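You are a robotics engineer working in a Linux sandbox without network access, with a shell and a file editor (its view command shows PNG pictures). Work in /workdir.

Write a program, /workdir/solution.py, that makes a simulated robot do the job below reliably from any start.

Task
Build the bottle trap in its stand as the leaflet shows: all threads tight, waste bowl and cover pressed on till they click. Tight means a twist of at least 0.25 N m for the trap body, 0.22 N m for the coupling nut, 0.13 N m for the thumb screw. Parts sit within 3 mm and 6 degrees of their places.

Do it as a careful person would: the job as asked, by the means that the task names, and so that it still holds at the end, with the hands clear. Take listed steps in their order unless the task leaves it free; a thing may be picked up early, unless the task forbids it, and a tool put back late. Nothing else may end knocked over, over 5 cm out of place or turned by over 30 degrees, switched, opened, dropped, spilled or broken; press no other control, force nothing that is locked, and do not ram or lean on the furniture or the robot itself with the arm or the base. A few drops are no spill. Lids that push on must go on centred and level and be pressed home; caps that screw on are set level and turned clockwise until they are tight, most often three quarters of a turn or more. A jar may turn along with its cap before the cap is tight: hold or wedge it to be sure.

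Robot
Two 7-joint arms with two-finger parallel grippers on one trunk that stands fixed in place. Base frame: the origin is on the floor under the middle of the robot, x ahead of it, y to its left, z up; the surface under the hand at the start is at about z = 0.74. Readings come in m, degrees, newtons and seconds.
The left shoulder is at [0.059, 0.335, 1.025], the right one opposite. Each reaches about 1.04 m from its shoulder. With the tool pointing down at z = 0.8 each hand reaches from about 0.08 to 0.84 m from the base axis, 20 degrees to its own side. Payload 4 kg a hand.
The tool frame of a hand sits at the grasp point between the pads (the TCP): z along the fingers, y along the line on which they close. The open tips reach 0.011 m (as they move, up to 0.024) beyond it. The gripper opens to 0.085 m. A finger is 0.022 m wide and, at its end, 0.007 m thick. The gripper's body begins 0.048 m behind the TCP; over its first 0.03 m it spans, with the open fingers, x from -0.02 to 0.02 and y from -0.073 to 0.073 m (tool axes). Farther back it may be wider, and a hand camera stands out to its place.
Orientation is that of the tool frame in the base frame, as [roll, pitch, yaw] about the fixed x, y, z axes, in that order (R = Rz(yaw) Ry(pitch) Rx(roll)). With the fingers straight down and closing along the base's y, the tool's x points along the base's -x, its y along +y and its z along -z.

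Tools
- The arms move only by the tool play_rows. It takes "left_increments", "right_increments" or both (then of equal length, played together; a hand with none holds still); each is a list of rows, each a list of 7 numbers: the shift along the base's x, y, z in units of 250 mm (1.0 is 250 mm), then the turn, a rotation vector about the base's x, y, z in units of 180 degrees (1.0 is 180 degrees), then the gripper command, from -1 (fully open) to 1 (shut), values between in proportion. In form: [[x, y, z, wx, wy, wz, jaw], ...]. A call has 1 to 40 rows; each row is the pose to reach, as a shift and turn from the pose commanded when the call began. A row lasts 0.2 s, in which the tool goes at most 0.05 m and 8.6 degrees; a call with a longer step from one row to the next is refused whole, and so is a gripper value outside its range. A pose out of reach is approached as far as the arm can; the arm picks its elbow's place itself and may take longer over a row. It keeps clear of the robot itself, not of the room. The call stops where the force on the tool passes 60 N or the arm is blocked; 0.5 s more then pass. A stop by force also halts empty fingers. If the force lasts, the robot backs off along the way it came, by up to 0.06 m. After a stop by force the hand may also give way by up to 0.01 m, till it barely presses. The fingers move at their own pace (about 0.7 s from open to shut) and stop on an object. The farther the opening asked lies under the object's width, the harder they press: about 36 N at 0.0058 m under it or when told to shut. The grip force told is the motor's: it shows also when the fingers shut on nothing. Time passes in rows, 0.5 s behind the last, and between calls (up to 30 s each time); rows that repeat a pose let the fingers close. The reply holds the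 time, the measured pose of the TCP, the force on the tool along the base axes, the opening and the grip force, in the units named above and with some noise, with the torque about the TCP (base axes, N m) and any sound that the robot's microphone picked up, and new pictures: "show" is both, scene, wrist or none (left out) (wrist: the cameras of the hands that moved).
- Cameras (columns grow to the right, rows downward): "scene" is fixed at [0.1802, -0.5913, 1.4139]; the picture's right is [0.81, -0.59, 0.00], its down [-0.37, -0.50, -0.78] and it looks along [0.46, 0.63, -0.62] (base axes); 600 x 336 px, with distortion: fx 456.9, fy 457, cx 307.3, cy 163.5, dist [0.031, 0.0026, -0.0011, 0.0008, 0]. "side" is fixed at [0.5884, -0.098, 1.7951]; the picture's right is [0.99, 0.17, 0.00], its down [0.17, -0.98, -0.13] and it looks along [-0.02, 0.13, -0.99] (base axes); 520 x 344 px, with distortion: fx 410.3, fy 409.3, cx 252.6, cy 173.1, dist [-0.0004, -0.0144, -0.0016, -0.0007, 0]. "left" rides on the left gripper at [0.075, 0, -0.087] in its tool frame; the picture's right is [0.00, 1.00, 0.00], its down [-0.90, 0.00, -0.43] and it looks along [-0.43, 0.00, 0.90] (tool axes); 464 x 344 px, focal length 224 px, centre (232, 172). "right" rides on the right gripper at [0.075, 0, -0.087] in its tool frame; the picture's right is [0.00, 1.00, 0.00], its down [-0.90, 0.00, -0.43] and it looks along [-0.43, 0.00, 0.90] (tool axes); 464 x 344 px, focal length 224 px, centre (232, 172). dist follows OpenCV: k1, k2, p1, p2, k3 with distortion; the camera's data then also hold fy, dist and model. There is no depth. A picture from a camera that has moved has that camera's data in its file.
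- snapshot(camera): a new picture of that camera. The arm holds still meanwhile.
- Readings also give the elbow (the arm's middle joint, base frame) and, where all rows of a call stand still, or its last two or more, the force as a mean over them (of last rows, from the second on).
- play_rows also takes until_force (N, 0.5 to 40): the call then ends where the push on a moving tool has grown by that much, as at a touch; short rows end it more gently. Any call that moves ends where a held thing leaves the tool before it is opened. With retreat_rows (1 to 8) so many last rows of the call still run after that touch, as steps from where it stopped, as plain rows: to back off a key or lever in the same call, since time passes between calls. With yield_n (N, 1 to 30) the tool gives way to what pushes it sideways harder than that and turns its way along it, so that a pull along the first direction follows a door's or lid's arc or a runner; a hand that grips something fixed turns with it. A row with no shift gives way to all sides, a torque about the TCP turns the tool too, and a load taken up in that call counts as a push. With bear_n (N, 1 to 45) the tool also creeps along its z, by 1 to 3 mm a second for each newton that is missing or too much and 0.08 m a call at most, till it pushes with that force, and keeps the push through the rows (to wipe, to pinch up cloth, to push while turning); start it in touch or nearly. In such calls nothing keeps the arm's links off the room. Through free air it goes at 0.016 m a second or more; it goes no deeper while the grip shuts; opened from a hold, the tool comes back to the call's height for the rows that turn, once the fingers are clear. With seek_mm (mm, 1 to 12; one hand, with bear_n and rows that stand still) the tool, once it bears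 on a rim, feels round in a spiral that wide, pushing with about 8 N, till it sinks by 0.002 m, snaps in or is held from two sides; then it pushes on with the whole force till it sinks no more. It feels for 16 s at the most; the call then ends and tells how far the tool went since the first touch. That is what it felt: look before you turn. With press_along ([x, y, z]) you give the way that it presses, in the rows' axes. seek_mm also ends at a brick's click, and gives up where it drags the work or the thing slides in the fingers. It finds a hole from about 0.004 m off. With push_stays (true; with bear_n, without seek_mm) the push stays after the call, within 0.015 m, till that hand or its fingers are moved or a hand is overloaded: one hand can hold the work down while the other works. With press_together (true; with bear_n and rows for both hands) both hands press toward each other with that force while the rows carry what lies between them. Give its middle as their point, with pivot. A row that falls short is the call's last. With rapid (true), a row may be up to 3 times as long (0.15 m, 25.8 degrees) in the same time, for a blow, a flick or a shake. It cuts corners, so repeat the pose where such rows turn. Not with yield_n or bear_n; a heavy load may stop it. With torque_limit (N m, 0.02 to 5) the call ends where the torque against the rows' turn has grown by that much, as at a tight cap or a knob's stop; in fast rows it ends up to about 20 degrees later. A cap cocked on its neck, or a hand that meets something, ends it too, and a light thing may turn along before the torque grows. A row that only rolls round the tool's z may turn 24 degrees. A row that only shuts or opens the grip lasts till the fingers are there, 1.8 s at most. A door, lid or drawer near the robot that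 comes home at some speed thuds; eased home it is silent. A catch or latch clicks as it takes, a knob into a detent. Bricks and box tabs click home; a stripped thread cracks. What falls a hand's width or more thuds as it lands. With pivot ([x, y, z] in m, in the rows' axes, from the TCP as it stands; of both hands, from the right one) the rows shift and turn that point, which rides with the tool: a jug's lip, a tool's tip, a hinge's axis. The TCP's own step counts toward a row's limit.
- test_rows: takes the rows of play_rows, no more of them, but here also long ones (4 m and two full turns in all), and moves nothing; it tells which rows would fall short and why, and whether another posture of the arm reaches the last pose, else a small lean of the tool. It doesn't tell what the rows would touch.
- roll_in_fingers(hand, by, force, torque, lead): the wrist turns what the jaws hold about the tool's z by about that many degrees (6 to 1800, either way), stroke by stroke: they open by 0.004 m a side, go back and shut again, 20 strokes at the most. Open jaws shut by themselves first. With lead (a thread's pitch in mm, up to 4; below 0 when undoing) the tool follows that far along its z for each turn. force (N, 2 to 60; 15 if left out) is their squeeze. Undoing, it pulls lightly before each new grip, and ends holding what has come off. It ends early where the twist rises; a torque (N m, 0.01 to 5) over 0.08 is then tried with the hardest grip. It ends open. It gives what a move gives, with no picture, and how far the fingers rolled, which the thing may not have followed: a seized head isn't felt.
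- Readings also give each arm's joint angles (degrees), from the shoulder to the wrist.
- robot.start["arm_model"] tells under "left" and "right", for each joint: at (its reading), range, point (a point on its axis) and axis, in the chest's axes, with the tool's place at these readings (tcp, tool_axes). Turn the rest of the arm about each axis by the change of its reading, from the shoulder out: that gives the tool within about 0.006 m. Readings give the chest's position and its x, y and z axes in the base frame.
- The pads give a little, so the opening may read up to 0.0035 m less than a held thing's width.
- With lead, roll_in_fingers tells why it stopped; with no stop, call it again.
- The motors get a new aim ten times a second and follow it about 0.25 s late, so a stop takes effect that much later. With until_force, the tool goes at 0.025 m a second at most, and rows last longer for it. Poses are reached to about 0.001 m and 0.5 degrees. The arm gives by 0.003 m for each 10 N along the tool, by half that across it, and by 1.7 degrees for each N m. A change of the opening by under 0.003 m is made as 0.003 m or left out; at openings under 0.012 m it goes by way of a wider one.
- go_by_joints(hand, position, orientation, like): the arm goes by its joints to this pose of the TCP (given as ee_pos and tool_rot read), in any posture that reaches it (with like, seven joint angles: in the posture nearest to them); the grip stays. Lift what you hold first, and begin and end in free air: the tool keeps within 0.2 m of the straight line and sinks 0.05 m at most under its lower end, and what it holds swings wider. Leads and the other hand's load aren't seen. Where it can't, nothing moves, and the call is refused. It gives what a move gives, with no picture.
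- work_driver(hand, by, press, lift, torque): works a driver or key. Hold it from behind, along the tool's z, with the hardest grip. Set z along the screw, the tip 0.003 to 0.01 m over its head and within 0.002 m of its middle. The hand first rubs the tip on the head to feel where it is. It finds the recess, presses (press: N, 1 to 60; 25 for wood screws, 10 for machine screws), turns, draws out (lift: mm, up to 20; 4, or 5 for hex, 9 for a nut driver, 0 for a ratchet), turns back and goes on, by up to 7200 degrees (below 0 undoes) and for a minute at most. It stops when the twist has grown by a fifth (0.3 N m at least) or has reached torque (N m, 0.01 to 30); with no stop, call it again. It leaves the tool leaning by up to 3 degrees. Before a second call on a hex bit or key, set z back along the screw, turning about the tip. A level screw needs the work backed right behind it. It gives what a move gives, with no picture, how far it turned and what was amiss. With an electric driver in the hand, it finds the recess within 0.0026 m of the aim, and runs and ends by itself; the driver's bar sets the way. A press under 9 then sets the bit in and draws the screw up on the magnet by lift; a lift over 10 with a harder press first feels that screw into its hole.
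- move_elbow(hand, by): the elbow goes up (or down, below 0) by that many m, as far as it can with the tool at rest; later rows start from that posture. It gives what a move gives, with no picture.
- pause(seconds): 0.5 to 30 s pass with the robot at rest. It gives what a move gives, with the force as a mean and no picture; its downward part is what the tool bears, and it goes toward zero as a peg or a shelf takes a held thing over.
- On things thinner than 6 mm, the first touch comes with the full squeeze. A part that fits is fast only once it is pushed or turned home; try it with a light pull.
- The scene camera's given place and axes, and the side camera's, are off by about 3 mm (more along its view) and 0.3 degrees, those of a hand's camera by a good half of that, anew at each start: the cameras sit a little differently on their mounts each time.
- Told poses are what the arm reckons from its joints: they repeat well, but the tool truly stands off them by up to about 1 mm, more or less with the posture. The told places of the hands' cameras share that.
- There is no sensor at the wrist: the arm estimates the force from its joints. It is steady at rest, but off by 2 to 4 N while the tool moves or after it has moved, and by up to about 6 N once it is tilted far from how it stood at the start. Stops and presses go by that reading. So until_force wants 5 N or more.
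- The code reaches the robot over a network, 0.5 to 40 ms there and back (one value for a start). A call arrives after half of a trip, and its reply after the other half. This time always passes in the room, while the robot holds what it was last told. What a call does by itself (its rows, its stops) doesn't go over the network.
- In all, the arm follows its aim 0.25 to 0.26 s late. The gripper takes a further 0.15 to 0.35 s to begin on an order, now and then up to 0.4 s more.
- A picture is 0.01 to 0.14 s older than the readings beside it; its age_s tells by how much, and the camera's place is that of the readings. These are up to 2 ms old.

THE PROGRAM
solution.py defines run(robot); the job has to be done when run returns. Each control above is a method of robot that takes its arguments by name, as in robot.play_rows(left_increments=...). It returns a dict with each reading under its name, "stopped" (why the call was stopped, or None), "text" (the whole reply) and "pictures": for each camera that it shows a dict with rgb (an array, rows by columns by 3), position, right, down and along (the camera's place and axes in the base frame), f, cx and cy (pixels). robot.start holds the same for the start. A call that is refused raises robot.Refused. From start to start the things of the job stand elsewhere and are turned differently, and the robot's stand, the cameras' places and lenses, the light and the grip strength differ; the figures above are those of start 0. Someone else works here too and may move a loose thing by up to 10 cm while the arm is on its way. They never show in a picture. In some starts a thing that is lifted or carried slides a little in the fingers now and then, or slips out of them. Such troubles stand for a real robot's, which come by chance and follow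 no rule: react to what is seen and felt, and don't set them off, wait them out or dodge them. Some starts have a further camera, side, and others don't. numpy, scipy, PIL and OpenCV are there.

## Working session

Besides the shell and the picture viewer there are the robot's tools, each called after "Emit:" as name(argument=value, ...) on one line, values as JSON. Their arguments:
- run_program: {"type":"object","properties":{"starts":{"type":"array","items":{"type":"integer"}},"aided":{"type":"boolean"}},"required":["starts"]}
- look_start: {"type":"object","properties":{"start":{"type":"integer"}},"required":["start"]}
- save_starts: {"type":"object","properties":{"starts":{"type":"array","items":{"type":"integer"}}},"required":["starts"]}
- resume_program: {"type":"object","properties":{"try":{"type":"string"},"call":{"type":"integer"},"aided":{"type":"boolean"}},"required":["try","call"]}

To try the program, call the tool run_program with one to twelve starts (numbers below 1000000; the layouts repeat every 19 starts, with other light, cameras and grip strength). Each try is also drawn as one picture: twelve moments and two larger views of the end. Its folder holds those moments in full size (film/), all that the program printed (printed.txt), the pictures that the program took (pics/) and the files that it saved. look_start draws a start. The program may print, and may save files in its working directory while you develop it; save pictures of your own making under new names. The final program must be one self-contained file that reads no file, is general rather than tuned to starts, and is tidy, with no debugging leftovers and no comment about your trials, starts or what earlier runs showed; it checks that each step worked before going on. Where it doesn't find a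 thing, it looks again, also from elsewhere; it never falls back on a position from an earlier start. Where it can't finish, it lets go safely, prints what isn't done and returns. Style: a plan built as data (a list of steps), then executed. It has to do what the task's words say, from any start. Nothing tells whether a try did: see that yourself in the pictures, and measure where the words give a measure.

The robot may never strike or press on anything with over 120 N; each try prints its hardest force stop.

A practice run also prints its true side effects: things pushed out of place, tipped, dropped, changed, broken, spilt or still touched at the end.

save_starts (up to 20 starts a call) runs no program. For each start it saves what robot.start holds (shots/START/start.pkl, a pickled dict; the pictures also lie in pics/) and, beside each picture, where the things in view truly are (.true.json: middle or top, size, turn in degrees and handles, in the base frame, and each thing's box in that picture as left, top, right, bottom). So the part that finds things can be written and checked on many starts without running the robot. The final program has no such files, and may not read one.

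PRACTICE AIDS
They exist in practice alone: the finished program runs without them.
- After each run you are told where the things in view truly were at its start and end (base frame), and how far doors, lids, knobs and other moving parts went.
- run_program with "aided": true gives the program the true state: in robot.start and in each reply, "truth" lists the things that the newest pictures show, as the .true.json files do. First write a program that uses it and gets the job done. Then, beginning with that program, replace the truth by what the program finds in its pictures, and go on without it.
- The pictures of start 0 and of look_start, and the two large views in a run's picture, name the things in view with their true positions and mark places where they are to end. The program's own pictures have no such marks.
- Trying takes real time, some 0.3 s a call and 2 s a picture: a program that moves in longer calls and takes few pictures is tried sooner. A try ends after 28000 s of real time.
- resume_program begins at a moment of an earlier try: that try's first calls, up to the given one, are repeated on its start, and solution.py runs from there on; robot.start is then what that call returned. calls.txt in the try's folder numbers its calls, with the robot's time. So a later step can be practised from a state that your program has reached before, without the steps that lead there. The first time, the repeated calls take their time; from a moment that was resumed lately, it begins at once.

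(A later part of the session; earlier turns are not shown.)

```bash
cd /workdir && cat src/h_build.py src/i_plan.py; cat log.py mk3.sh lg.sh mk2.sh
```

```text
# ---------------------------------------------------------------- building

STIFFNESS = 1.5 / MM     # newtons of push for each metre that the aim lies below the hand
STROKE = 270.0
OUTLET_HEADING = -78.0


class Builder(Handler):
    """The skills that the plan calls for."""

    # -- the tower in the stand

    def seat(self, item, spin=0.0, above=0.0):
        return self.scene.stand @ frame(turn(EZ, spin), EZ * (item.seat + above) * MM)

    def spin(self, pose):
        return heading(pose[:3, 0]) - heading(self.scene.stand[:3, 0])

    def rim(self, step):
        return self.scene.stand[2, 3] + step.rim * MM

    def nearest_hand(self):
        return min(self.hands, key=lambda hand: np.linalg.norm(hand.shoulder - self.scene.stand[:3, 3]))

    def find_tower(self, guide, view=None, load=()):
        """The stand's pose; with a picture, the tower is first moved to where that shows the guide."""
        scene = self.scene
        if view:
            score, stand = track(STAND, scene.stand, [view], [*scene.others(), *load], 8 * MM, (5, 5, 0.3, 0.05, 0.05, 3))
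            if score < CONVINCING:
                raise TowerMoved("the stand is not where it was")
            if guide is STAND or np.greater(gap(stand, scene.stand), (2 * MM, 2)).any():
                scene.move_tower(stand)
            if guide is not STAND:
                pose, others = scene.poses[guide], [*scene.others(guide), *load]
                topmost = [(item.shape, scene.poses[item]) for item in {guide, *scene.built[-3:]}]
                found = clearest(topmost, [view], 4 * MM, load) @ pose
                found = fit(guide.shape, found, [view], (1, 1, 0.3, 0.05, 0.05, 0.05), others, 2)
                scene.move_tower(shift(*(found - pose)[:2, 3]) @ scene.stand)
        return scene.stand

    def refind_tower(self):
        spot = self.scene.stand[:3, 3]
        score, stand = find_slab(STAND, self.look_round(self.nearest_hand(), spot), ground_grid(spot, (0.25, 0.25), 4 * MM))
        if score < CONVINCING:
            raise TowerMoved("the stand is not to be seen")
        self.scene.move_tower(stand)

    def look_at_tower(self, hand, height):
        """Takes slanting pictures of the tower from three sides, between the open fingers."""
        self.park(self.other(hand))
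        hand.opening, views = FULL_OPENING, []
        over = frame(DOWN, (*self.scene.stand[:2, 3], height + 35 * MM))
        for roll in np.array([120, 0, -120]) * np.copysign(1, hand.posture(hand.aim)[2]):
            self.travel(hand, hand.rolled(over, roll) @ shift(x=50 * MM))
            views.append(hand.look())
        return views

    def inspect(self, hand, item):
        """Whether a picture shows the part in the tower as the scene has it."""
        scene, view = self.scene, hand.look()
        pose, others = scene.poses[item], scene.others(item)
        found = fit(item.shape, pose, [view], (2, 2, 3, 3, 3, 3), others)
        score = agreement(item, found, [view], others)[0]
        return score > 0.55 * scene.scores[item] and gap(found, pose)[0] < 2 * MM and angle_between(found[:3, 2], EZ) < 3

    def examine(self, hand, step):
        """Finds out whether the step's part is in its place, hangs on the tower or is not there at all."""
        item, scene = step.part, self.scene
        seat = self.seat(item, self.spin(self.last_seen[item]), item.proud)
        scene.poses[item] = shift(z=self.rim(step) - seat[2, 3]) @ seat
        views = self.look_at_tower(hand, self.rim(step) + item.height)
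        del scene.poses[item]
        others, options = scene.others(), []
        radius, travel = item.shape.cloud[:, 1].max(), self.rim(step) - seat[2, 3]
        for tilt, side in [(0, 0), *itertools.product((5, 11, 19, 30), range(0, 360, 30))]:
            hinge = turn(EZ, side)
            pose = seat @ turned_about(np.eye(4), radius * hinge[:, 0], turn(hinge[:, 1], tilt))
            moves = np.outer(np.arange(0, max(travel - radius * np.radians(tilt), 0) + 3 * MM, 2 * MM), EZ)
            scores = agreement(item, pose, views, others, moves)
            options.append((scores.max() + 0.05 * (tilt == 0), shift(*moves[scores.argmax()]) @ pose))
        poses = [fit(item.shape, pose, views, (1.5, 1.5, 2, 3, 3, 3), others)
                 for _, pose in sorted(options, key=lambda option: -option[0])[:3]]
        score, pose = max(((agreement(item, pose, views, others)[0], pose) for pose in poses), key=lambda find: find[0])
        if score < 0.5 * scene.scores[item]:
            return
        if pose[2, 3] + radius * np.radians(angle_between(pose[:3, 2], EZ)) < seat[2, 3] + 2.5 * MM:
            scene.built.append(item)
            pose = seat
        scene.poses[item] = pose

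    # -- putting parts in

    def place(self, step):
        """Puts a part in its place in the tower."""
        item, scene = step.part, self.scene
        if item in scene.built:
            return
        if item not in scene.poses:
            self.search([item])
        if item.is_ring and scene.on_tower(scene.poses[item]):
            hand = self.level_ring(step)
        else:
            hand, goal = self.fetch(step)
            (self.drop_over if item.wall else self.insert)(hand, goal, step)
        if item.is_ring or not self.inspect(hand, item):
            self.examine(hand, step)
        else:
            scene.built.append(item)
        if item not in scene.built:
            raise Trouble(f"the {item.name} does not sit right")

    def way_in(self, step, pose):
        """The way by which the step's part gets from this pose to its place, or None."""
        item = step.part
        spins = SPINS[::4] if item is CUP else SPINS
        goals = [self.seat(item, spin, item.proud + step.early) for spin in spins]
        return self.choose(item, pose, goals, self.rim(step) + 8 * MM - goals[0][2, 3])

    def make_way(self, step):
        """Moves the step's part to where it can be taken, or else its nearest neighbour farther off."""
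        scene, spot = self.scene, self.scene.poses[step.part][:3, 3]
        if self.relocate(step.part, lambda place: getattr(self.way_in(step, place), "cost", np.inf)):
            return
        loose = [item for item in scene.poses if item is not step.part and item not in scene.built]
        for item in sorted(loose, key=lambda item: np.linalg.norm(
                apply(scene.poses[item], item.shape.samples) - spot, axis=1).min()):
            if self.relocate(item, lambda place: 0 if np.linalg.norm(place[:3, 3] - spot) > 0.17 else np.inf):
                return
        raise Trouble(f"no hand can get at the {step.part.name}")

    def fetch(self, step):
        """Picks the step's part up; returns the hand and the part's place in the stand's frame."""
        item, scene = step.part, self.scene
        for _ in range(4):
            if item.is_ring and scene.poses[item][2, 2] < 0:
                scene.poses[item] = scene.poses[item] @ frame(turn(EX, 180), EZ * item.height)
            way = self.way_in(step, scene.poses[item])
            if way:
                self.pick(item, way)
                return way.hand, inverse(scene.stand) @ way.goal
            self.make_way(step)
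        raise Trouble(f"no hand can get at the {item.name}")

    def insert(self, hand, goal, step):
        place = self.thread_in(hand, goal, self.rim(step), partial(self.find_tower, step.guide), 0 if step.early else 4 * MM)
        self.let_go(hand, shift(z=-step.early * MM) @ place)

    def drop_over(self, hand, goal, step):
        """Lets a rubber ring go with the finger tips just above the rim."""
        item, rim = step.part, self.rim(step)
        place = self.line_up(hand, goal, rim, partial(self.find_tower, step.guide))
        self.check_held(hand, hand.look())
        tool = place @ inverse(hand.in_hand)
        tool = shift(z=rim + 0.5 * MM - apply(tool, hand_cloud(hand.held_width))[:, 2].min()) @ tool
        hand.settle(shift(z=(item.grip + 1.5) * MM) @ tool)
        hand.settle(tool)
        self.let_go(hand)

    def level_ring(self, step):
        """Takes a hanging ring by its outside, which it bears while it is round a rim, levels it and carries it down."""
        item, seat, pose = step.part, self.seat(step.part), self.scene.poses[step.part]
        outside = np.ptp(item.shape.cloud[:, 0])
        tilt, hinge = angle_between(pose[:3, 2], EZ), unit(np.cross(pose[:3, 2], EZ))
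        top = apply(pose, item.shape.cloud)[:, 2].max() - item.height
        level = frame(turn(hinge, tilt) @ pose[:3, :3], (*seat[:2, 3], top + MM))
        options = [(hand, pinch(outside, -MM, heading(hinge @ pose[:3, :3]) + side, pitch).tool, abs(pitch))
                   for hand in self.hands for side in (90, -90) for pitch in range(-45, 46, 5)]
        hand, grasp, _ = min(options, key=lambda option: 0.1 * option[2] + sum(
            option[0].effort(place @ option[1]) for place in (pose, level)))
        self.park(self.other(hand))
        hand.opening = outside + JAW_ROOM
        self.travel(hand, shift(z=self.rim(step) + 0.03 - pose[2, 3]) @ pose @ grasp)
        hand.feel(pose @ grasp, step=4 * MM)
        hand.settle(pose @ grasp)
        hand.set_opening(outside - 5 * MM)
        hand.in_hand = inverse(grasp)
        hand.play([blend(pose, level, share) @ grasp for share in np.arange(1, 9) / 8])
        self.lower(hand, frame(level[:3, :3], seat[:3, 3] + 3 * MM * EZ), top, NUDGES, 7 * MM)
        self.withdraw(hand)
        return hand

    # -- pressing and screwing

    def reach_for(self, hand, item, roll):
        """Brings the open fingers round a part in the tower; returns the pose in which they are to close."""
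        scene, grasp = self.scene, clasp(item.width * MM, item.grip * MM).tool
        hand.opening = item.width * MM + JAW_ROOM
        self.travel(hand, shift(z=item.height - item.grip * MM + 25 * MM) @ hand.rolled(scene.poses[item] @ grasp, roll))
        self.find_tower(item, hand.look())
        tool = hand.rolled(scene.poses[item] @ grasp, roll)
        hand.settle(hand.leaned(shift(z=item.height - item.grip * MM + 5 * MM) @ tool))
        if hand.feel(tool) and hand.pose[2, 3] > tool[2, 3] + 2 * MM:
            raise Trouble(f"the fingers met something beside the {item.name}")
        return tool

    def point(self, step):
        """Eases the body off its thread and turns it so that the outlet will end up as the leaflet has it."""
        scene, hand = self.scene, self.nearest_hand()
        views = self.look_at_tower(hand, self.rim(step) + BODY.height)
        pose, others = scene.poses.pop(BODY), scene.others(BODY)
        spin = self.spin(fit(BODY.shape, scene.spun(BODY, pose, views), views, (2, 2, 1, 0.3, 0.3, 10), others))
        scene.poses[BODY], wanted = self.seat(BODY, spin, BODY.proud), wrap(spin - OUTLET_HEADING)
        hand.settle(self.reach_for(hand, BODY, -wanted / 2))
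        hand.grip(BODY, BODY.width * MM)
        hand.rise(2 * MM)
        hand.roll(wanted, 12)
        hand.settle(shift(z=-1.5 * MM) @ hand.aim)
        scene.poses[BODY] = self.seat(BODY, OUTLET_HEADING, BODY.proud)
        self.withdraw(hand)

    def press(self, step):
        """Pushes a part down, a little harder each time, until it clicks."""
        item, hand = step.part, self.nearest_hand()
        self.park(self.other(hand))
        tool = self.reach_for(hand, item, np.clip(hand.posture(hand.aim)[2], -90, 90))
        hand.settle(tool)
        hand.grip(item, item.width * MM)
        light = hand.force[2]
        while not hand.clicked and hand.force[2] - light < step.push and hand.aim[2, 3] > tool[2, 3] - 0.035:
            hand.play([shift(z=-2.5 * MM) @ hand.aim] * 3)
        self.withdraw(hand)
        if not hand.clicked:
            raise Trouble(f"the {item.name} did not click")
        hand.clicked, self.scene.poses[item] = False, self.seat(item)

    def steady(self, hand):
        """Holds the waste bowl from the side."""
        scene = self.scene

        def hold(yaw):
            rot = tool_rotation(yaw, 90)
            return frame(rot, apply(scene.poses[BOWL], EZ * 20 * MM) - 8 * MM * rot[:, 2])

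        yaw = min(-hand.outward * np.arange(45, 100, 15), key=lambda yaw: hand.effort(hold(yaw)))
        self.park(self.other(hand))
        hand.opening = 0.075
        self.travel(hand, hold(yaw) @ shift(z=-0.08))
        self.find_tower(BOWL, hand.look())
        hand.settle(hold(yaw) @ shift(z=-0.04))
        hand.feel(hold(yaw), step=4 * MM)
        hand.grip(BOWL, 0.05)

    def screw(self, step):
        """Turns a part clockwise, stroke by stroke, until it has twice borne well over the twist that it needs."""
        hand, proofs = self.nearest_hand(), 0
        holder = self.other(hand)
        (self.steady if step.steadied else self.park)(holder)
        self.reach_for(hand, step.part, -STROKE / 2)
        for _ in range(16):
            proofs += self.stroke(hand, step) > 1.3 * step.torque
            if proofs == 2:
                break
        self.withdraw(hand)
        if step.steadied:
            holder.set_opening(0.075)
            holder.move(holder.aim @ shift(z=-0.08))
        if proofs < 2 or self.degrees_left(step) > 180:
            raise Trouble(f"the {step.part.name} is not tight")

    def degrees_left(self, step):
        return 360 * (self.scene.poses[step.part] - self.seat(step.part))[2, 3] / MM / step.lead

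    def stroke(self, hand, step):
        """Turns back, grips, turns on and lets go; returns the twist that the part bore at the end."""
        item, scene, left = step.part, self.scene, self.degrees_left(step)
        length = min(STROKE, left + 90)
        start = hand.rolled(scene.poses[item] @ clasp(item.width * MM, item.grip * MM).tool, -STROKE / 2)
        hand.roll(-STROKE / 2 - hand.posture(hand.aim)[2], 20)
        hand.settle(start)
        hand.grip(item, item.width * MM)
        fast, slack, held = np.clip(left - 60, 0, length), hand.torque[2], None

        def bear(share):
            hand.play([shift(z=-share * step.push / STIFFNESS) @ hand.pose] * 2)

        bear(0.3)
        stopped = hand.roll(fast, 20, torque_limit=0.6)
        if fast < length and not stopped:
            bear(1)
            stopped = hand.roll(length - fast, 2.5, torque_limit=1.5 * step.torque)
        if stopped or length > left:
            bear(1)
            for _ in range(10):
                hand.play([hand.aim @ frame(turn(EZ, 1.5))] * 3)
                if hand.torque[2] - slack > 2.1 * step.torque:
                    break
            held = hand.torque[2]
        turned = (heading(start[:3, 0]) - heading(hand.pose[:3, 0]) + 20) % 360 - 20
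        scene.poses[item] = self.seat(item, self.spin(scene.poses[item]) - turned, max(0.0, left - turned) / 360 * step.lead)
        hand.play([hand.pose])
        hand.set_opening(item.width * MM + JAW_ROOM)
        return 0.0 if held is None else held - hand.torque[2]

    # -- troubles

    def clear_hands(self):
        """Puts down what the hands hold and takes them out of the way."""
        for hand in sorted(self.hands, key=lambda hand: hand.pose[2, 2]):
            hand.rest()
            hand.aim = hand.pose
            if hand.holds():
                self.put_away(hand)
            if hand.held:
                self.last_seen[hand.held], hand.held = hand.load, None
            self.withdraw(hand)
            self.park(hand)

    def recover(self, step, trouble):
        """Clears the hands and finds the tower, and a part that got lost over it, again."""
        self.clear_hands()
        if isinstance(trouble, TowerMoved):
            self.refind_tower()
        if step.part not in self.scene.poses and self.scene.on_tower(self.last_seen[step.part]):
            self.examine(self.nearest_hand(), step)
# ---------------------------------------------------------------- the plan

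@dataclass(frozen=True)
class Step:
    """One step of the leaflet (lengths in mm)."""

    skill: object
    part: Item
    guide: Item = None       # the piece on which the part is lined up
    rim: float = 0.0         # height above the board of what the part has to pass
    early: float = 0.0       # how far above its seat the fingers let go of it
    lead: float = 0.0        # of the thread
    torque: float = 0.0      # N m from which the thread is tight
    push: float = 0.0        # N to bear down with
    steadied: bool = False   # whether the other hand holds the bowl


PLAN = [
    Step(Builder.place, CUP, guide=STAND, rim=34),
    Step(Builder.place, SIEVE, guide=CUP, rim=78),
    Step(Builder.place, SEAL, guide=CUP, rim=88),
    Step(Builder.place, BODY, guide=CUP, rim=88),
    Step(Builder.point, BODY, rim=71),
    Step(Builder.screw, BODY, lead=2, torque=0.25, push=24),
    Step(Builder.place, PIPE, guide=BODY, rim=141),
    Step(Builder.place, WASHER, guide=PIPE, rim=196),
    Step(Builder.place, SLIP_RING, guide=PIPE, rim=196),
    Step(Builder.place, NUT, guide=PIPE, rim=196),
    Step(Builder.screw, NUT, lead=2, torque=0.22, push=22),
    Step(Builder.place, BOWL, guide=PIPE, rim=196),
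    Step(Builder.press, BOWL, push=35),
    Step(Builder.place, GASKET, guide=BOWL, rim=226),
    Step(Builder.place, FIBRE_WASHER, guide=BOWL, rim=226),
    Step(Builder.place, STRAINER, guide=BOWL, rim=227, early=4.5),
    Step(Builder.place, SCREW, guide=STRAINER, rim=230),
    Step(Builder.screw, SCREW, lead=1, torque=0.13, push=6, steadied=True),
    Step(Builder.place, COVER, guide=SCREW, rim=245),
    Step(Builder.press, COVER, push=35),
]
ATTEMPTS = 8


def persist(robot, action, recover=lambda trouble: None):
    """Does something, recovering from troubles and trying again; returns the last trouble if it never works."""
    trouble = None
    for _ in range(ATTEMPTS):
        try:
            if trouble:
                recover(trouble)
            action()
            return None
        except (Trouble, robot.Refused) as error:
            trouble = error
    return trouble


def run(robot):
    builder, todo = Builder(robot), list(PLAN)
    trouble = persist(robot, builder.survey)
    while todo and not trouble:
        step = todo[0]
        trouble = persist(robot, partial(step.skill, builder, step), partial(builder.recover, step))
        todo = todo if trouble else todo[1:]
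    if builder.scene:
        persist(robot, builder.clear_hands)
    if trouble:
        print(f"Stopped: {trouble}. Not done:", ", ".join(f"{step.skill.__name__} the {step.part.name}" for step in todo))
    else:
        print("The bottle trap is built.")
# ---- dev logging
import pickle,time,traceback,sys
np.set_printoptions(suppress=True,precision=2,linewidth=220)
TRUTH={};LOG=open('log.txt','w');CLK=[0,0];VIEWS=[];DEPTH=[0]
def log(*a): print('%4d %6.1f'%(CLK[1],CLK[0]),'  '*DEPTH[0],*a,file=LOG,flush=True)
class Spy:
    def __init__(s,r):
        s._r=r;s.start=r.start;s.Refused=r.Refused
        for t in r.start.get('truth') or []: TRUTH[t['name']]=t
    def __getattr__(s,n):
        f=getattr(s._r,n)
        def g(**k):
            o=f(**k);CLK[1]+=1;CLK[0]=o.get('clock',CLK[0])
            for t in o.get('truth') or []: TRUTH[t['name']]=t
            ex=[l for l in o.get('text','').split('\n') if l.startswith('heard')]
            if o.get('stopped') or ex or n=='move_elbow': log('!',n,str(o.get('stopped'))[:110],*ex)
            return o
        return g
def mm(P): return np.round(P[:3,3]*1000,1)
def tstr(it):
    t=TRUTH.get({'stand':'trap stand'}.get(it.name,it.name))
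    if not t: return ''
    c=np.array(t['centre'])
    if it is BODY and t['tilt']<20: c=c-turn(EZ,t['yaw'])[:,0]*0.02
    return 'TRUE %s yaw %s tilt %s z %s'%(np.round(c[:2]*1000),t['yaw'],t['tilt'],t['foot_top_z'])
def pstr(P): return '%s yaw %.1f tilt %.1f'%(mm(P),heading(P[:3,0]),angle_between(P[:3,2],EZ))
def hstr(h): return '%s %s F%s T%s w %.1f g %.0f'%(h.side[0],mm(h.pose),h.force,h.torque,h.width*1000,h.squeeze)
def wrapm(cls,name,before=None,after=None):
    f=getattr(cls,name)
    def g(*a,**k):
        if before: log(name,before(*a,**k))
        DEPTH[0]+=1
        try: r=f(*a,**k)
        finally: DEPTH[0]-=1
        if after:
            m=after(r,*a,**k)
            if m: log(name+':',m)
        return r
    setattr(cls,name,g)
LAST={}
_track,_agree,_fit=track,agreement,fit
def track(item,*a,**k):
    r=_track(item,*a,**k);LAST[item.name]=r;return r
def agreement(item,*a,**k):
    r=_agree(item,*a,**k);LAST['score']=r;return r
def fit(*a,**k):
    r=_fit(*a,**k);LAST['fit']=r;return r
def _look(r,h):
    VIEWS.append(dict(side=h.side,call=CLK[1],rgb=np.uint8(h.robot._last['rgb']) if 0 else None,told=r.told,tool=r.tool,w=r.opening,mount=h.mount,tint=h.tint,f=r.focal,c=r.centre,truth=dict(TRUTH),
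      held=h.held and h.held.name,in_hand=h.in_hand,poses={i.name:p for i,p in BUILDER[0].scene.poses.items()} if BUILDER[0].scene else {},stand=BUILDER[0].scene and BUILDER[0].scene.stand,board=BUILDER[0].scene and BUILDER[0].scene.board))
    return ''
BUILDER=[None]
wrapm(Handler,'__init__',after=lambda r,s,rb:BUILDER.__setitem__(0,s))
wrapm(Arm,'look',after=_look)
wrapm(Handler,'survey',after=lambda r,s:'\n'+'\n'.join('      %-14s %.2f %s %s'%(i.name,s.scene.scores[i],pstr(p),tstr(i)) for i,p in s.scene.poses.items())+'\n stand '+pstr(s.scene.stand)+tstr(STAND))
wrapm(Handler,'feel_board',after=lambda r,s,h,v:'%s %.2f'%(h.side,h.correction[2]*1000))
wrapm(Handler,'search',before=lambda s,i:[x.name for x in i],after=lambda r,s,i:[(x.name,pstr(s.scene.poses[x]),tstr(x)) for x in i])
wrapm(Handler,'confirm',after=lambda r,s,v,i,**k:'%.2f/%.2f %s %s'%(LAST[i.name][0],s.scene.scores[i],pstr(s.scene.poses[i]),tstr(i)))
wrapm(Handler,'pick',before=lambda s,i,w:'%s %s pitch %.0f w %.0f cost %.1f posture %s -> %s'%(i.name,w.hand.side,angle_between(w.grasp.tool[:3,2],-EZ),w.grasp.width*1000,w.cost,np.array(w.hand.posture(s.scene.poses[i]@w.grasp.tool)),np.array(w.hand.posture(w.goal@w.grasp.tool))))
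wrapm(Handler,'check_held',before=None,after=lambda r,s,h,v:'in hand %s axis %s | %s %s'%(mm(h.in_hand),h.in_hand[:3,2]*57.3,pstr(v.tool@h.in_hand),tstr(h.held)))
wrapm(Handler,'let_go',before=lambda s,h,p=None:' part '+pstr(h.pose@h.in_hand))
wrapm(Arm,'settle',after=lambda r,h,g:SET.append((CLK[1],gap(h.pose,g)[0]*1000)));SET=[]
wrapm(Builder,'level_ring',before=lambda *a:'')
wrapm(Handler,'relocate',before=lambda s,i,*a:i.name)
wrapm(Arm,'feel',after=lambda r,h,g,*a,**k:(r or h.held) and '%s %s goal %s %s'%(r,hstr(h),mm(g),'foot %.1f'%((h.pose@h.in_hand)[2,3]*1000) if h.held else ''))
wrapm(Builder,'find_tower',after=lambda r,s,g,v=None,o=():v and 'stand %.2f %s | %s %s %s'%(LAST['stand'][0],pstr(LAST['stand'][1]),g.name,pstr(LAST['fit']),tstr(g)))
wrapm(Builder,'inspect',after=lambda r,s,h,i:'%s %.2f %s vs %s %s'%(r,LAST['score'][0],pstr(LAST['fit']),mm(s.scene.poses[i]),tstr(i)))
wrapm(Builder,'stroke',after=lambda r,s,h,st:'twist %.2f left %.0f %s yaw %.1f'%(r,s.degrees_left(st),hstr(h),heading(h.pose[:3,0])))
wrapm(Builder,'examine',after=lambda r,s,h,st:'%s %.2f/%.2f %s %s'%(st.part in s.scene.built,LAST['score'][0],s.scene.scores[st.part],pstr(s.scene.poses[st.part]) if st.part in s.scene.poses else 'ABSENT',tstr(st.part)))
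wrapm(Builder,'recover',before=lambda s,st,t:'#### '+repr(t))
wrapm(Builder,'put_away',before=lambda s,h:h.held.name)
wrapm(Arm,'grip',after=lambda r,h,i,w:i not in BUILDER[0].scene.built and hstr(h))
for n in ('place','press','screw','point'):
    old=getattr(Builder,n);wrapm(Builder,n,before=lambda s,st:'==== '+st.part.name);getattr(Builder,n).__name__=n
    PLAN=[replace(st,skill=getattr(Builder,n)) if st.skill is old else st for st in PLAN]
_run=run
def run(robot):
    try: _run(Spy(robot))
    except Exception as e:
        log(traceback.format_exc());print('EXC',repr(e))
    finally: log('settle',np.round([e for _,e in SET],1));pickle.dump(VIEWS,open('views.pkl','wb'))
#!/bin/bash
(for f in src/*.py; do cat $f; echo; echo; done; cat log.py "$@") > solution.py
#!/bin/bash
# usage: lg.sh RUN [from-regex] : shows the log
f=$(ls -d runs/$1*/ | head -1)log.txt
if [ -n "$2" ]; then sed -n "/$2/,\$p" $f; else cat $f; fi | grep -v 'the force on the tool changed' | grep -v 'move_elbow None' | grep -v '^    \(try\|[~ ]*\^\)' | cut -c1-${W:-230}
#!/bin/bash
(for f in src/*.py; do cat $f; echo; echo; done; cat dev.py "$1") > solution.py
```

```bash
cd /workdir && cat lib.py dev.py edit.py par.sh; ls; ls runs | tail -20; df -h . | tail -1
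```

```text
import glob as _g
for _f in sorted(_g.glob('/workdir/src/*.py')): exec(compile(open(_f).read(),_f,'exec'))
import json,pickle,time
np.set_printoptions(suppress=True,precision=3,linewidth=220)
BYNAME={p.name:p for p in PARTS};BYNAME['trap stand']=STAND;BYNAME['trap parts board']=BOARD
def truth_of(s):
    d={}
    for f in _g.glob(f'/workdir/shots/{s%19}/pics/*.true.json'):
        for t in json.load(open(f))['things']: d[t['name']]=t
    return d
def true_pose(t):
    it=BYNAME[t['name']];c=np.array(t['centre'])
    if it is BOARD: return frame(turn(EZ,t['yaw']+90),[c[0],c[1],t['foot_top_z'][0]+0.016])
    if it is STAND: return frame(turn(EZ,t['yaw']+90),[c[0],c[1],t['foot_top_z'][0]])
    if t['tilt']>20: return None
    R=turn(EZ,t['yaw']+(90 if it is CUP else 0))
    if it is BODY: c=c-R[:,0]*0.02
    return frame(R,[c[0],c[1],t['foot_top_z'][0]])
def load005(s):
    D=pickle.load(open(f'/workdir/runs/005_start{s}/views.pkl','rb'))
    return D['truth'],[(v['side'],v['tag'],View(v['pic'],frame(v['R'],v['p']),v['w'],np.eye(4))) for v in D['views']]
def drawon(view,items,scale=2,crop=None,mask=False):
    im=np.clip(view.raw[:,:,::-1],0,255).astype(np.uint8)
    if mask: im[~view.free]=im[~view.free]//2+np.array([60,0,0],np.uint8)
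    im=cv2.resize(im,None,fx=scale,fy=scale,interpolation=cv2.INTER_CUBIC)
    for sh,P in items:
        uv=view.project(apply(P,view.outline(sh,P,pixels=5/scale)[0]))
        for q in (uv+0.5)*scale-0.5: cv2.circle(im,(int(round(q[0])),int(round(q[1]))),0 if scale<2.5 else 1,(255,0,255),-1)
    if crop is not None: im=im[int(crop[1]*scale):int(crop[3]*scale),int(crop[0]*scale):int(crop[2]*scale)]
    return im[::-1,::-1].copy()
def grid(ims,cols,out='/workdir/v/a.png'):
    h=max(i.shape[0] for i in ims);w=max(i.shape[1] for i in ims)
    ims=[cv2.copyMakeBorder(i,0,h-i.shape[0],0,w-i.shape[1],0) for i in ims]
    while len(ims)%cols: ims.append(np.zeros_like(ims[0]))
    cv2.imwrite(out,np.vstack([np.hstack(ims[i:i+cols]) for i in range(0,len(ims),cols)]))
def six(P): return np.r_[P[:3,3]*1000,rotation_vector(P[:3,:3])]
def loadv(path):
    D=pickle.load(open(_g.glob(f'/workdir/runs/{path}/views.pkl')[0],'rb'))
    return D['truth'],[(v['side'],v['tag'],View(v['pic'],frame(v['R'],v['p']),v['w'],np.eye(4))) for v in D['views']]
def loadrun(run):
    d=(_g.glob(f'/workdir/runs/{run}/')+_g.glob(f'/workdir/runs/{run}*/'))[0];V=pickle.load(open(d+'views.pkl','rb'))
    fs=[f for f in sorted(_g.glob(d+'pics/*.png'),key=lambda f:int(f.split('/')[-1].split('_')[0])) if not f.split('/')[-1].startswith('000_')]
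    assert len(fs)==len(V),(len(fs),len(V))
    for v,f in zip(V,fs): v['file']=f
    return V
def mkview(v):
    t=v['told'];pic=dict(rgb=cv2.imread(v['file'])[:,:,::-1],right=t[:3,0],down=t[:3,1],along=t[:3,2],position=t[:3,3],f=v['f'],cx=v['c'][0]+0.5,cy=v['c'][1]+0.5)
    return View(pic,v['tool'],v['w'],v['mount'],v['tint'])
def others_of(v,*wo): return [(BYNAME[n].shape,p) for n,p in v['poses'].items() if n not in [i.name for i in wo]]
def around(view,point,half=60):
    u=view.project(np.array(point));u=np.clip(u,half,view.size-half);return (u[0]-half,u[1]-half,u[0]+half,u[1]+half)
def rundir(s): return _g.glob(f'/workdir/runs/04[56]_start{s}/')[0]
class FakeRobot:
    def __init__(s,start): s.start=start
def load_scene(s):
    D=pickle.load(open(rundir(s)+'scene.pkl','rb'))
    b=Builder(FakeRobot(D['start']));sc=Scene(D['board'],D['stand']);sc.backdrop=D['backdrop']
    sc.poses={BYNAME[n]:p for n,p in D['poses'].items()};sc.scores={BYNAME[n]:p for n,p in D['scores'].items()};b.scene=sc
    return b
def survey_views(run):
    V=loadrun(run)[:10];views={'left':[],'right':[]}
    for v in V: views[v['side']].append(mkview({**v,'mount':np.eye(4),'tint':None}))
    return V,views
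def recal(run):
    V,views=survey_views(run);board,stand=V[-1]['board'],V[-1]['stand'];board,stand=V[2]['board'],V[2]['stand'];found=[];mounts={}
    for side in views:
        mounts[side],poses=calibrate(views[side],[(BOARD.shape,board),(STAND.shape,stand)]);found.append(poses)
    board,stand=(blend(*pair,0.5) for pair in zip(*found))
    return V,views,mounts,found,Scene(board,stand)
def runof(s): return rundir(s).split('/')[-2]
def resurvey(s):
    V,views=survey_views(runof(s));b=load_scene(s);b.scene=Scene(V[2]['board'],V[2]['stand'])
    b.find_board=lambda:{h:views[h.side][:1] for h in b.hands}
    b.look_round=lambda h,p:views[h.side][1:]
    b.feel_board=lambda *a:None
    b.search=lambda items:print('MISSING',[i.name for i in items])
    b.survey();return b,V,views


# ---- dev helpers
import pickle
np.set_printoptions(suppress=True,precision=3,linewidth=220)
TRUTH={}
def seen(o):
    for t in o.get('truth') or []: TRUTH[t['name']]=t
    return o
def info(A,tag=''):
    t=A.reply['text'];snd=[l for l in t.split('\n') if not l.startswith(('clock','left','right','chest'))]
    E=np.array(A.reply[A.side+'_elbow'])-A.shoulder;W=A.pose[:3,3]-A.hand*A.pose[:3,2]-A.shoulder;u=unit(W);up=unit(EZ-u[2]*u);sw=np.degrees(np.arctan2(E@np.cross(up,u),E@up))*A.outward
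    st,b,r=A.posture(A.pose)
    print(tag,A.side[0],np.round(A.pose[:3,3]*1000,1),'F',A.force,'T',A.torque,'w %.1f g %.0f'%(A.width*1000,A.squeeze),'q567',A.joints[4:],'model %.3f %.0f %.0f sw %.0f'%(st,b,r*A.roll_sign,sw),*[x[:150] for x in snd])
def tr(robot,*names,cam='scene'):
    seen(robot.snapshot(camera=cam))
    for n in names:
        t=TRUTH.get(n)
        if t: print('   ',n,t['centre'],'yaw',t['yaw'],'tilt',t['tilt'],t['foot_top_z'])
def resumed(robot):
    if 'arm_model' not in robot.start:
        o=robot.pause(seconds=0.5);o['arm_model']=ARM_MODEL;robot.start.update(o)
    L,R=Arm(robot,'left'),Arm(robot,'right')
    for A in (L,R): A.opening=0 if A.squeeze>10 else min(A.width,0.085)
    return L,R
ARM_MODEL={'left': {'at': [-27.2, 17.85, -46.52, 81.68, 12.9, 85.92, 161.1], 'range': [[-175.0, 175.0], [-126.0, 126.0], [-175.0, 175.0], [2.0, 145.0], [-175.0, 175.0], [-117.0, 117.0], [-175.0, 175.0]], 'point': [[0.06, 0.33, -0.1284], [0.0575, 0.3348, 0.0], [0.112, 0.3699, 0.2003], [0.1674, 0.3935, 0.4019], [0.3623, 0.3204, 0.3886], [0.4622, 0.2862, 0.3811], [0.4622, 0.286, 0.2136]], 'axis': [[0.0, 0.0, -1.0], [-0.4571, 0.8894, 0.0], [0.2726, 0.1401, 0.9519], [0.2998, 0.9277, -0.2224], [0.9441, -0.3221, -0.0709], [0.3229, 0.9464, 0.0004], [0.0004, 0.0003, -1.0]], 'slides': [False, False, False, False, False, False, False], 'tcp': [0.4623, 0.2861, 0.0716], 'tool_axes': [[-1.0, -0.001, -0.0004], [-0.001, 1.0, 0.0003], [0.0004, 0.0003, -1.0]]}, 'right': {'at': [-3.85, 31.71, -41.08, 77.37, 20.57, 78.25, 143.12], 'range': [[-175.0, 175.0], [-126.0, 126.0], [-175.0, 175.0], [2.0, 145.0], [-175.0, 175.0], [-117.0, 117.0], [-175.0, 175.0]], 'point': [[0.06, -0.33, -0.1284], [0.0596, -0.3354, 0.0], [0.1696, -0.3491, 0.179], [0.2767, -0.3515, 0.3601], [0.4364, -0.2235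, 0.3205], [0.5192, -0.1609, 0.2993], [0.5193, -0.1602, 0.1318]], 'axis': [[0.0, 0.0, 1.0], [0.0671, 0.9977, 0.0], [-0.5245, 0.0353, -0.8507], [-0.5072, 0.7896, 0.3455], [-0.782, -0.5901, 0.2006], [-0.6021, 0.7984, 0.0013], [-0.0017, -0.0029, 1.0]], 'slides': [False, False, False, False, False, False, False], 'tcp': [0.5196, -0.1598, -0.0102], 'tool_axes': [[-1.0, -0.0024, -0.0017], [-0.0024, 1.0, 0.0029], [0.0017, 0.0029, -1.0]]}}
s=None;path=None
def edit(p):
    global s,path
    if path: open(path,'w').write(s)
    path=p and ('/workdir/'+p if p=='log.py' else '/workdir/src/'+p);s=path and open(path).read()
def rep(a,b):
    global s
    assert a in s,a
    s=s.replace(a,b)
def between(a,b,new):
    global s
    i=s.index(a);j=s.index(b,i) if b else len(s);s=s[:i]+new+s[j:]
#!/bin/bash
export OMP_NUM_THREADS=1 OPENBLAS_NUM_THREADS=1
(python3 $1 0 > o0.txt 2>&1 & python3 $1 1 > o1.txt 2>&1; wait); sort -s -n -k1,1 o0.txt o1.txt
cs.py
cut.sh
dev.py
devlib.py
df1.py
df2.py
dimfit.py
e1.py
e10.py
e2.py
e3.py
e4.py
e5.py
e6.py
e7.py
e8.py
e9.py
ed1.py
edit.py
geo.py
gv.py
lg.sh
lib.py
log.py
mk.sh
mk2.sh
mk3.sh
mont.py
o0.txt
o1.txt
par.sh
pics
runs
s1.py
shots
show.py
solution.py
src
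src_bak1
src_bak2
start0
t1.py
t10.py
t11.py
t12.py
t2.py
t3.py
t4.py
t5.py
t6.py
t7.py
t8.py
t9.py
tab.py
v
vis0.py
x1.py
x2.py
x3.py
xs.py
045_start3
045_start4
045_start5
045_start6
045_start7
045_start8
045_start9
046_start10
046_start11
046_start12
046_start13
046_start14
046_start15
046_start16
046_start17
046_start18
047_start1
047_start2
047_start3
047_start5
/dev/vda        252G  2.6G   79G   4% /
```

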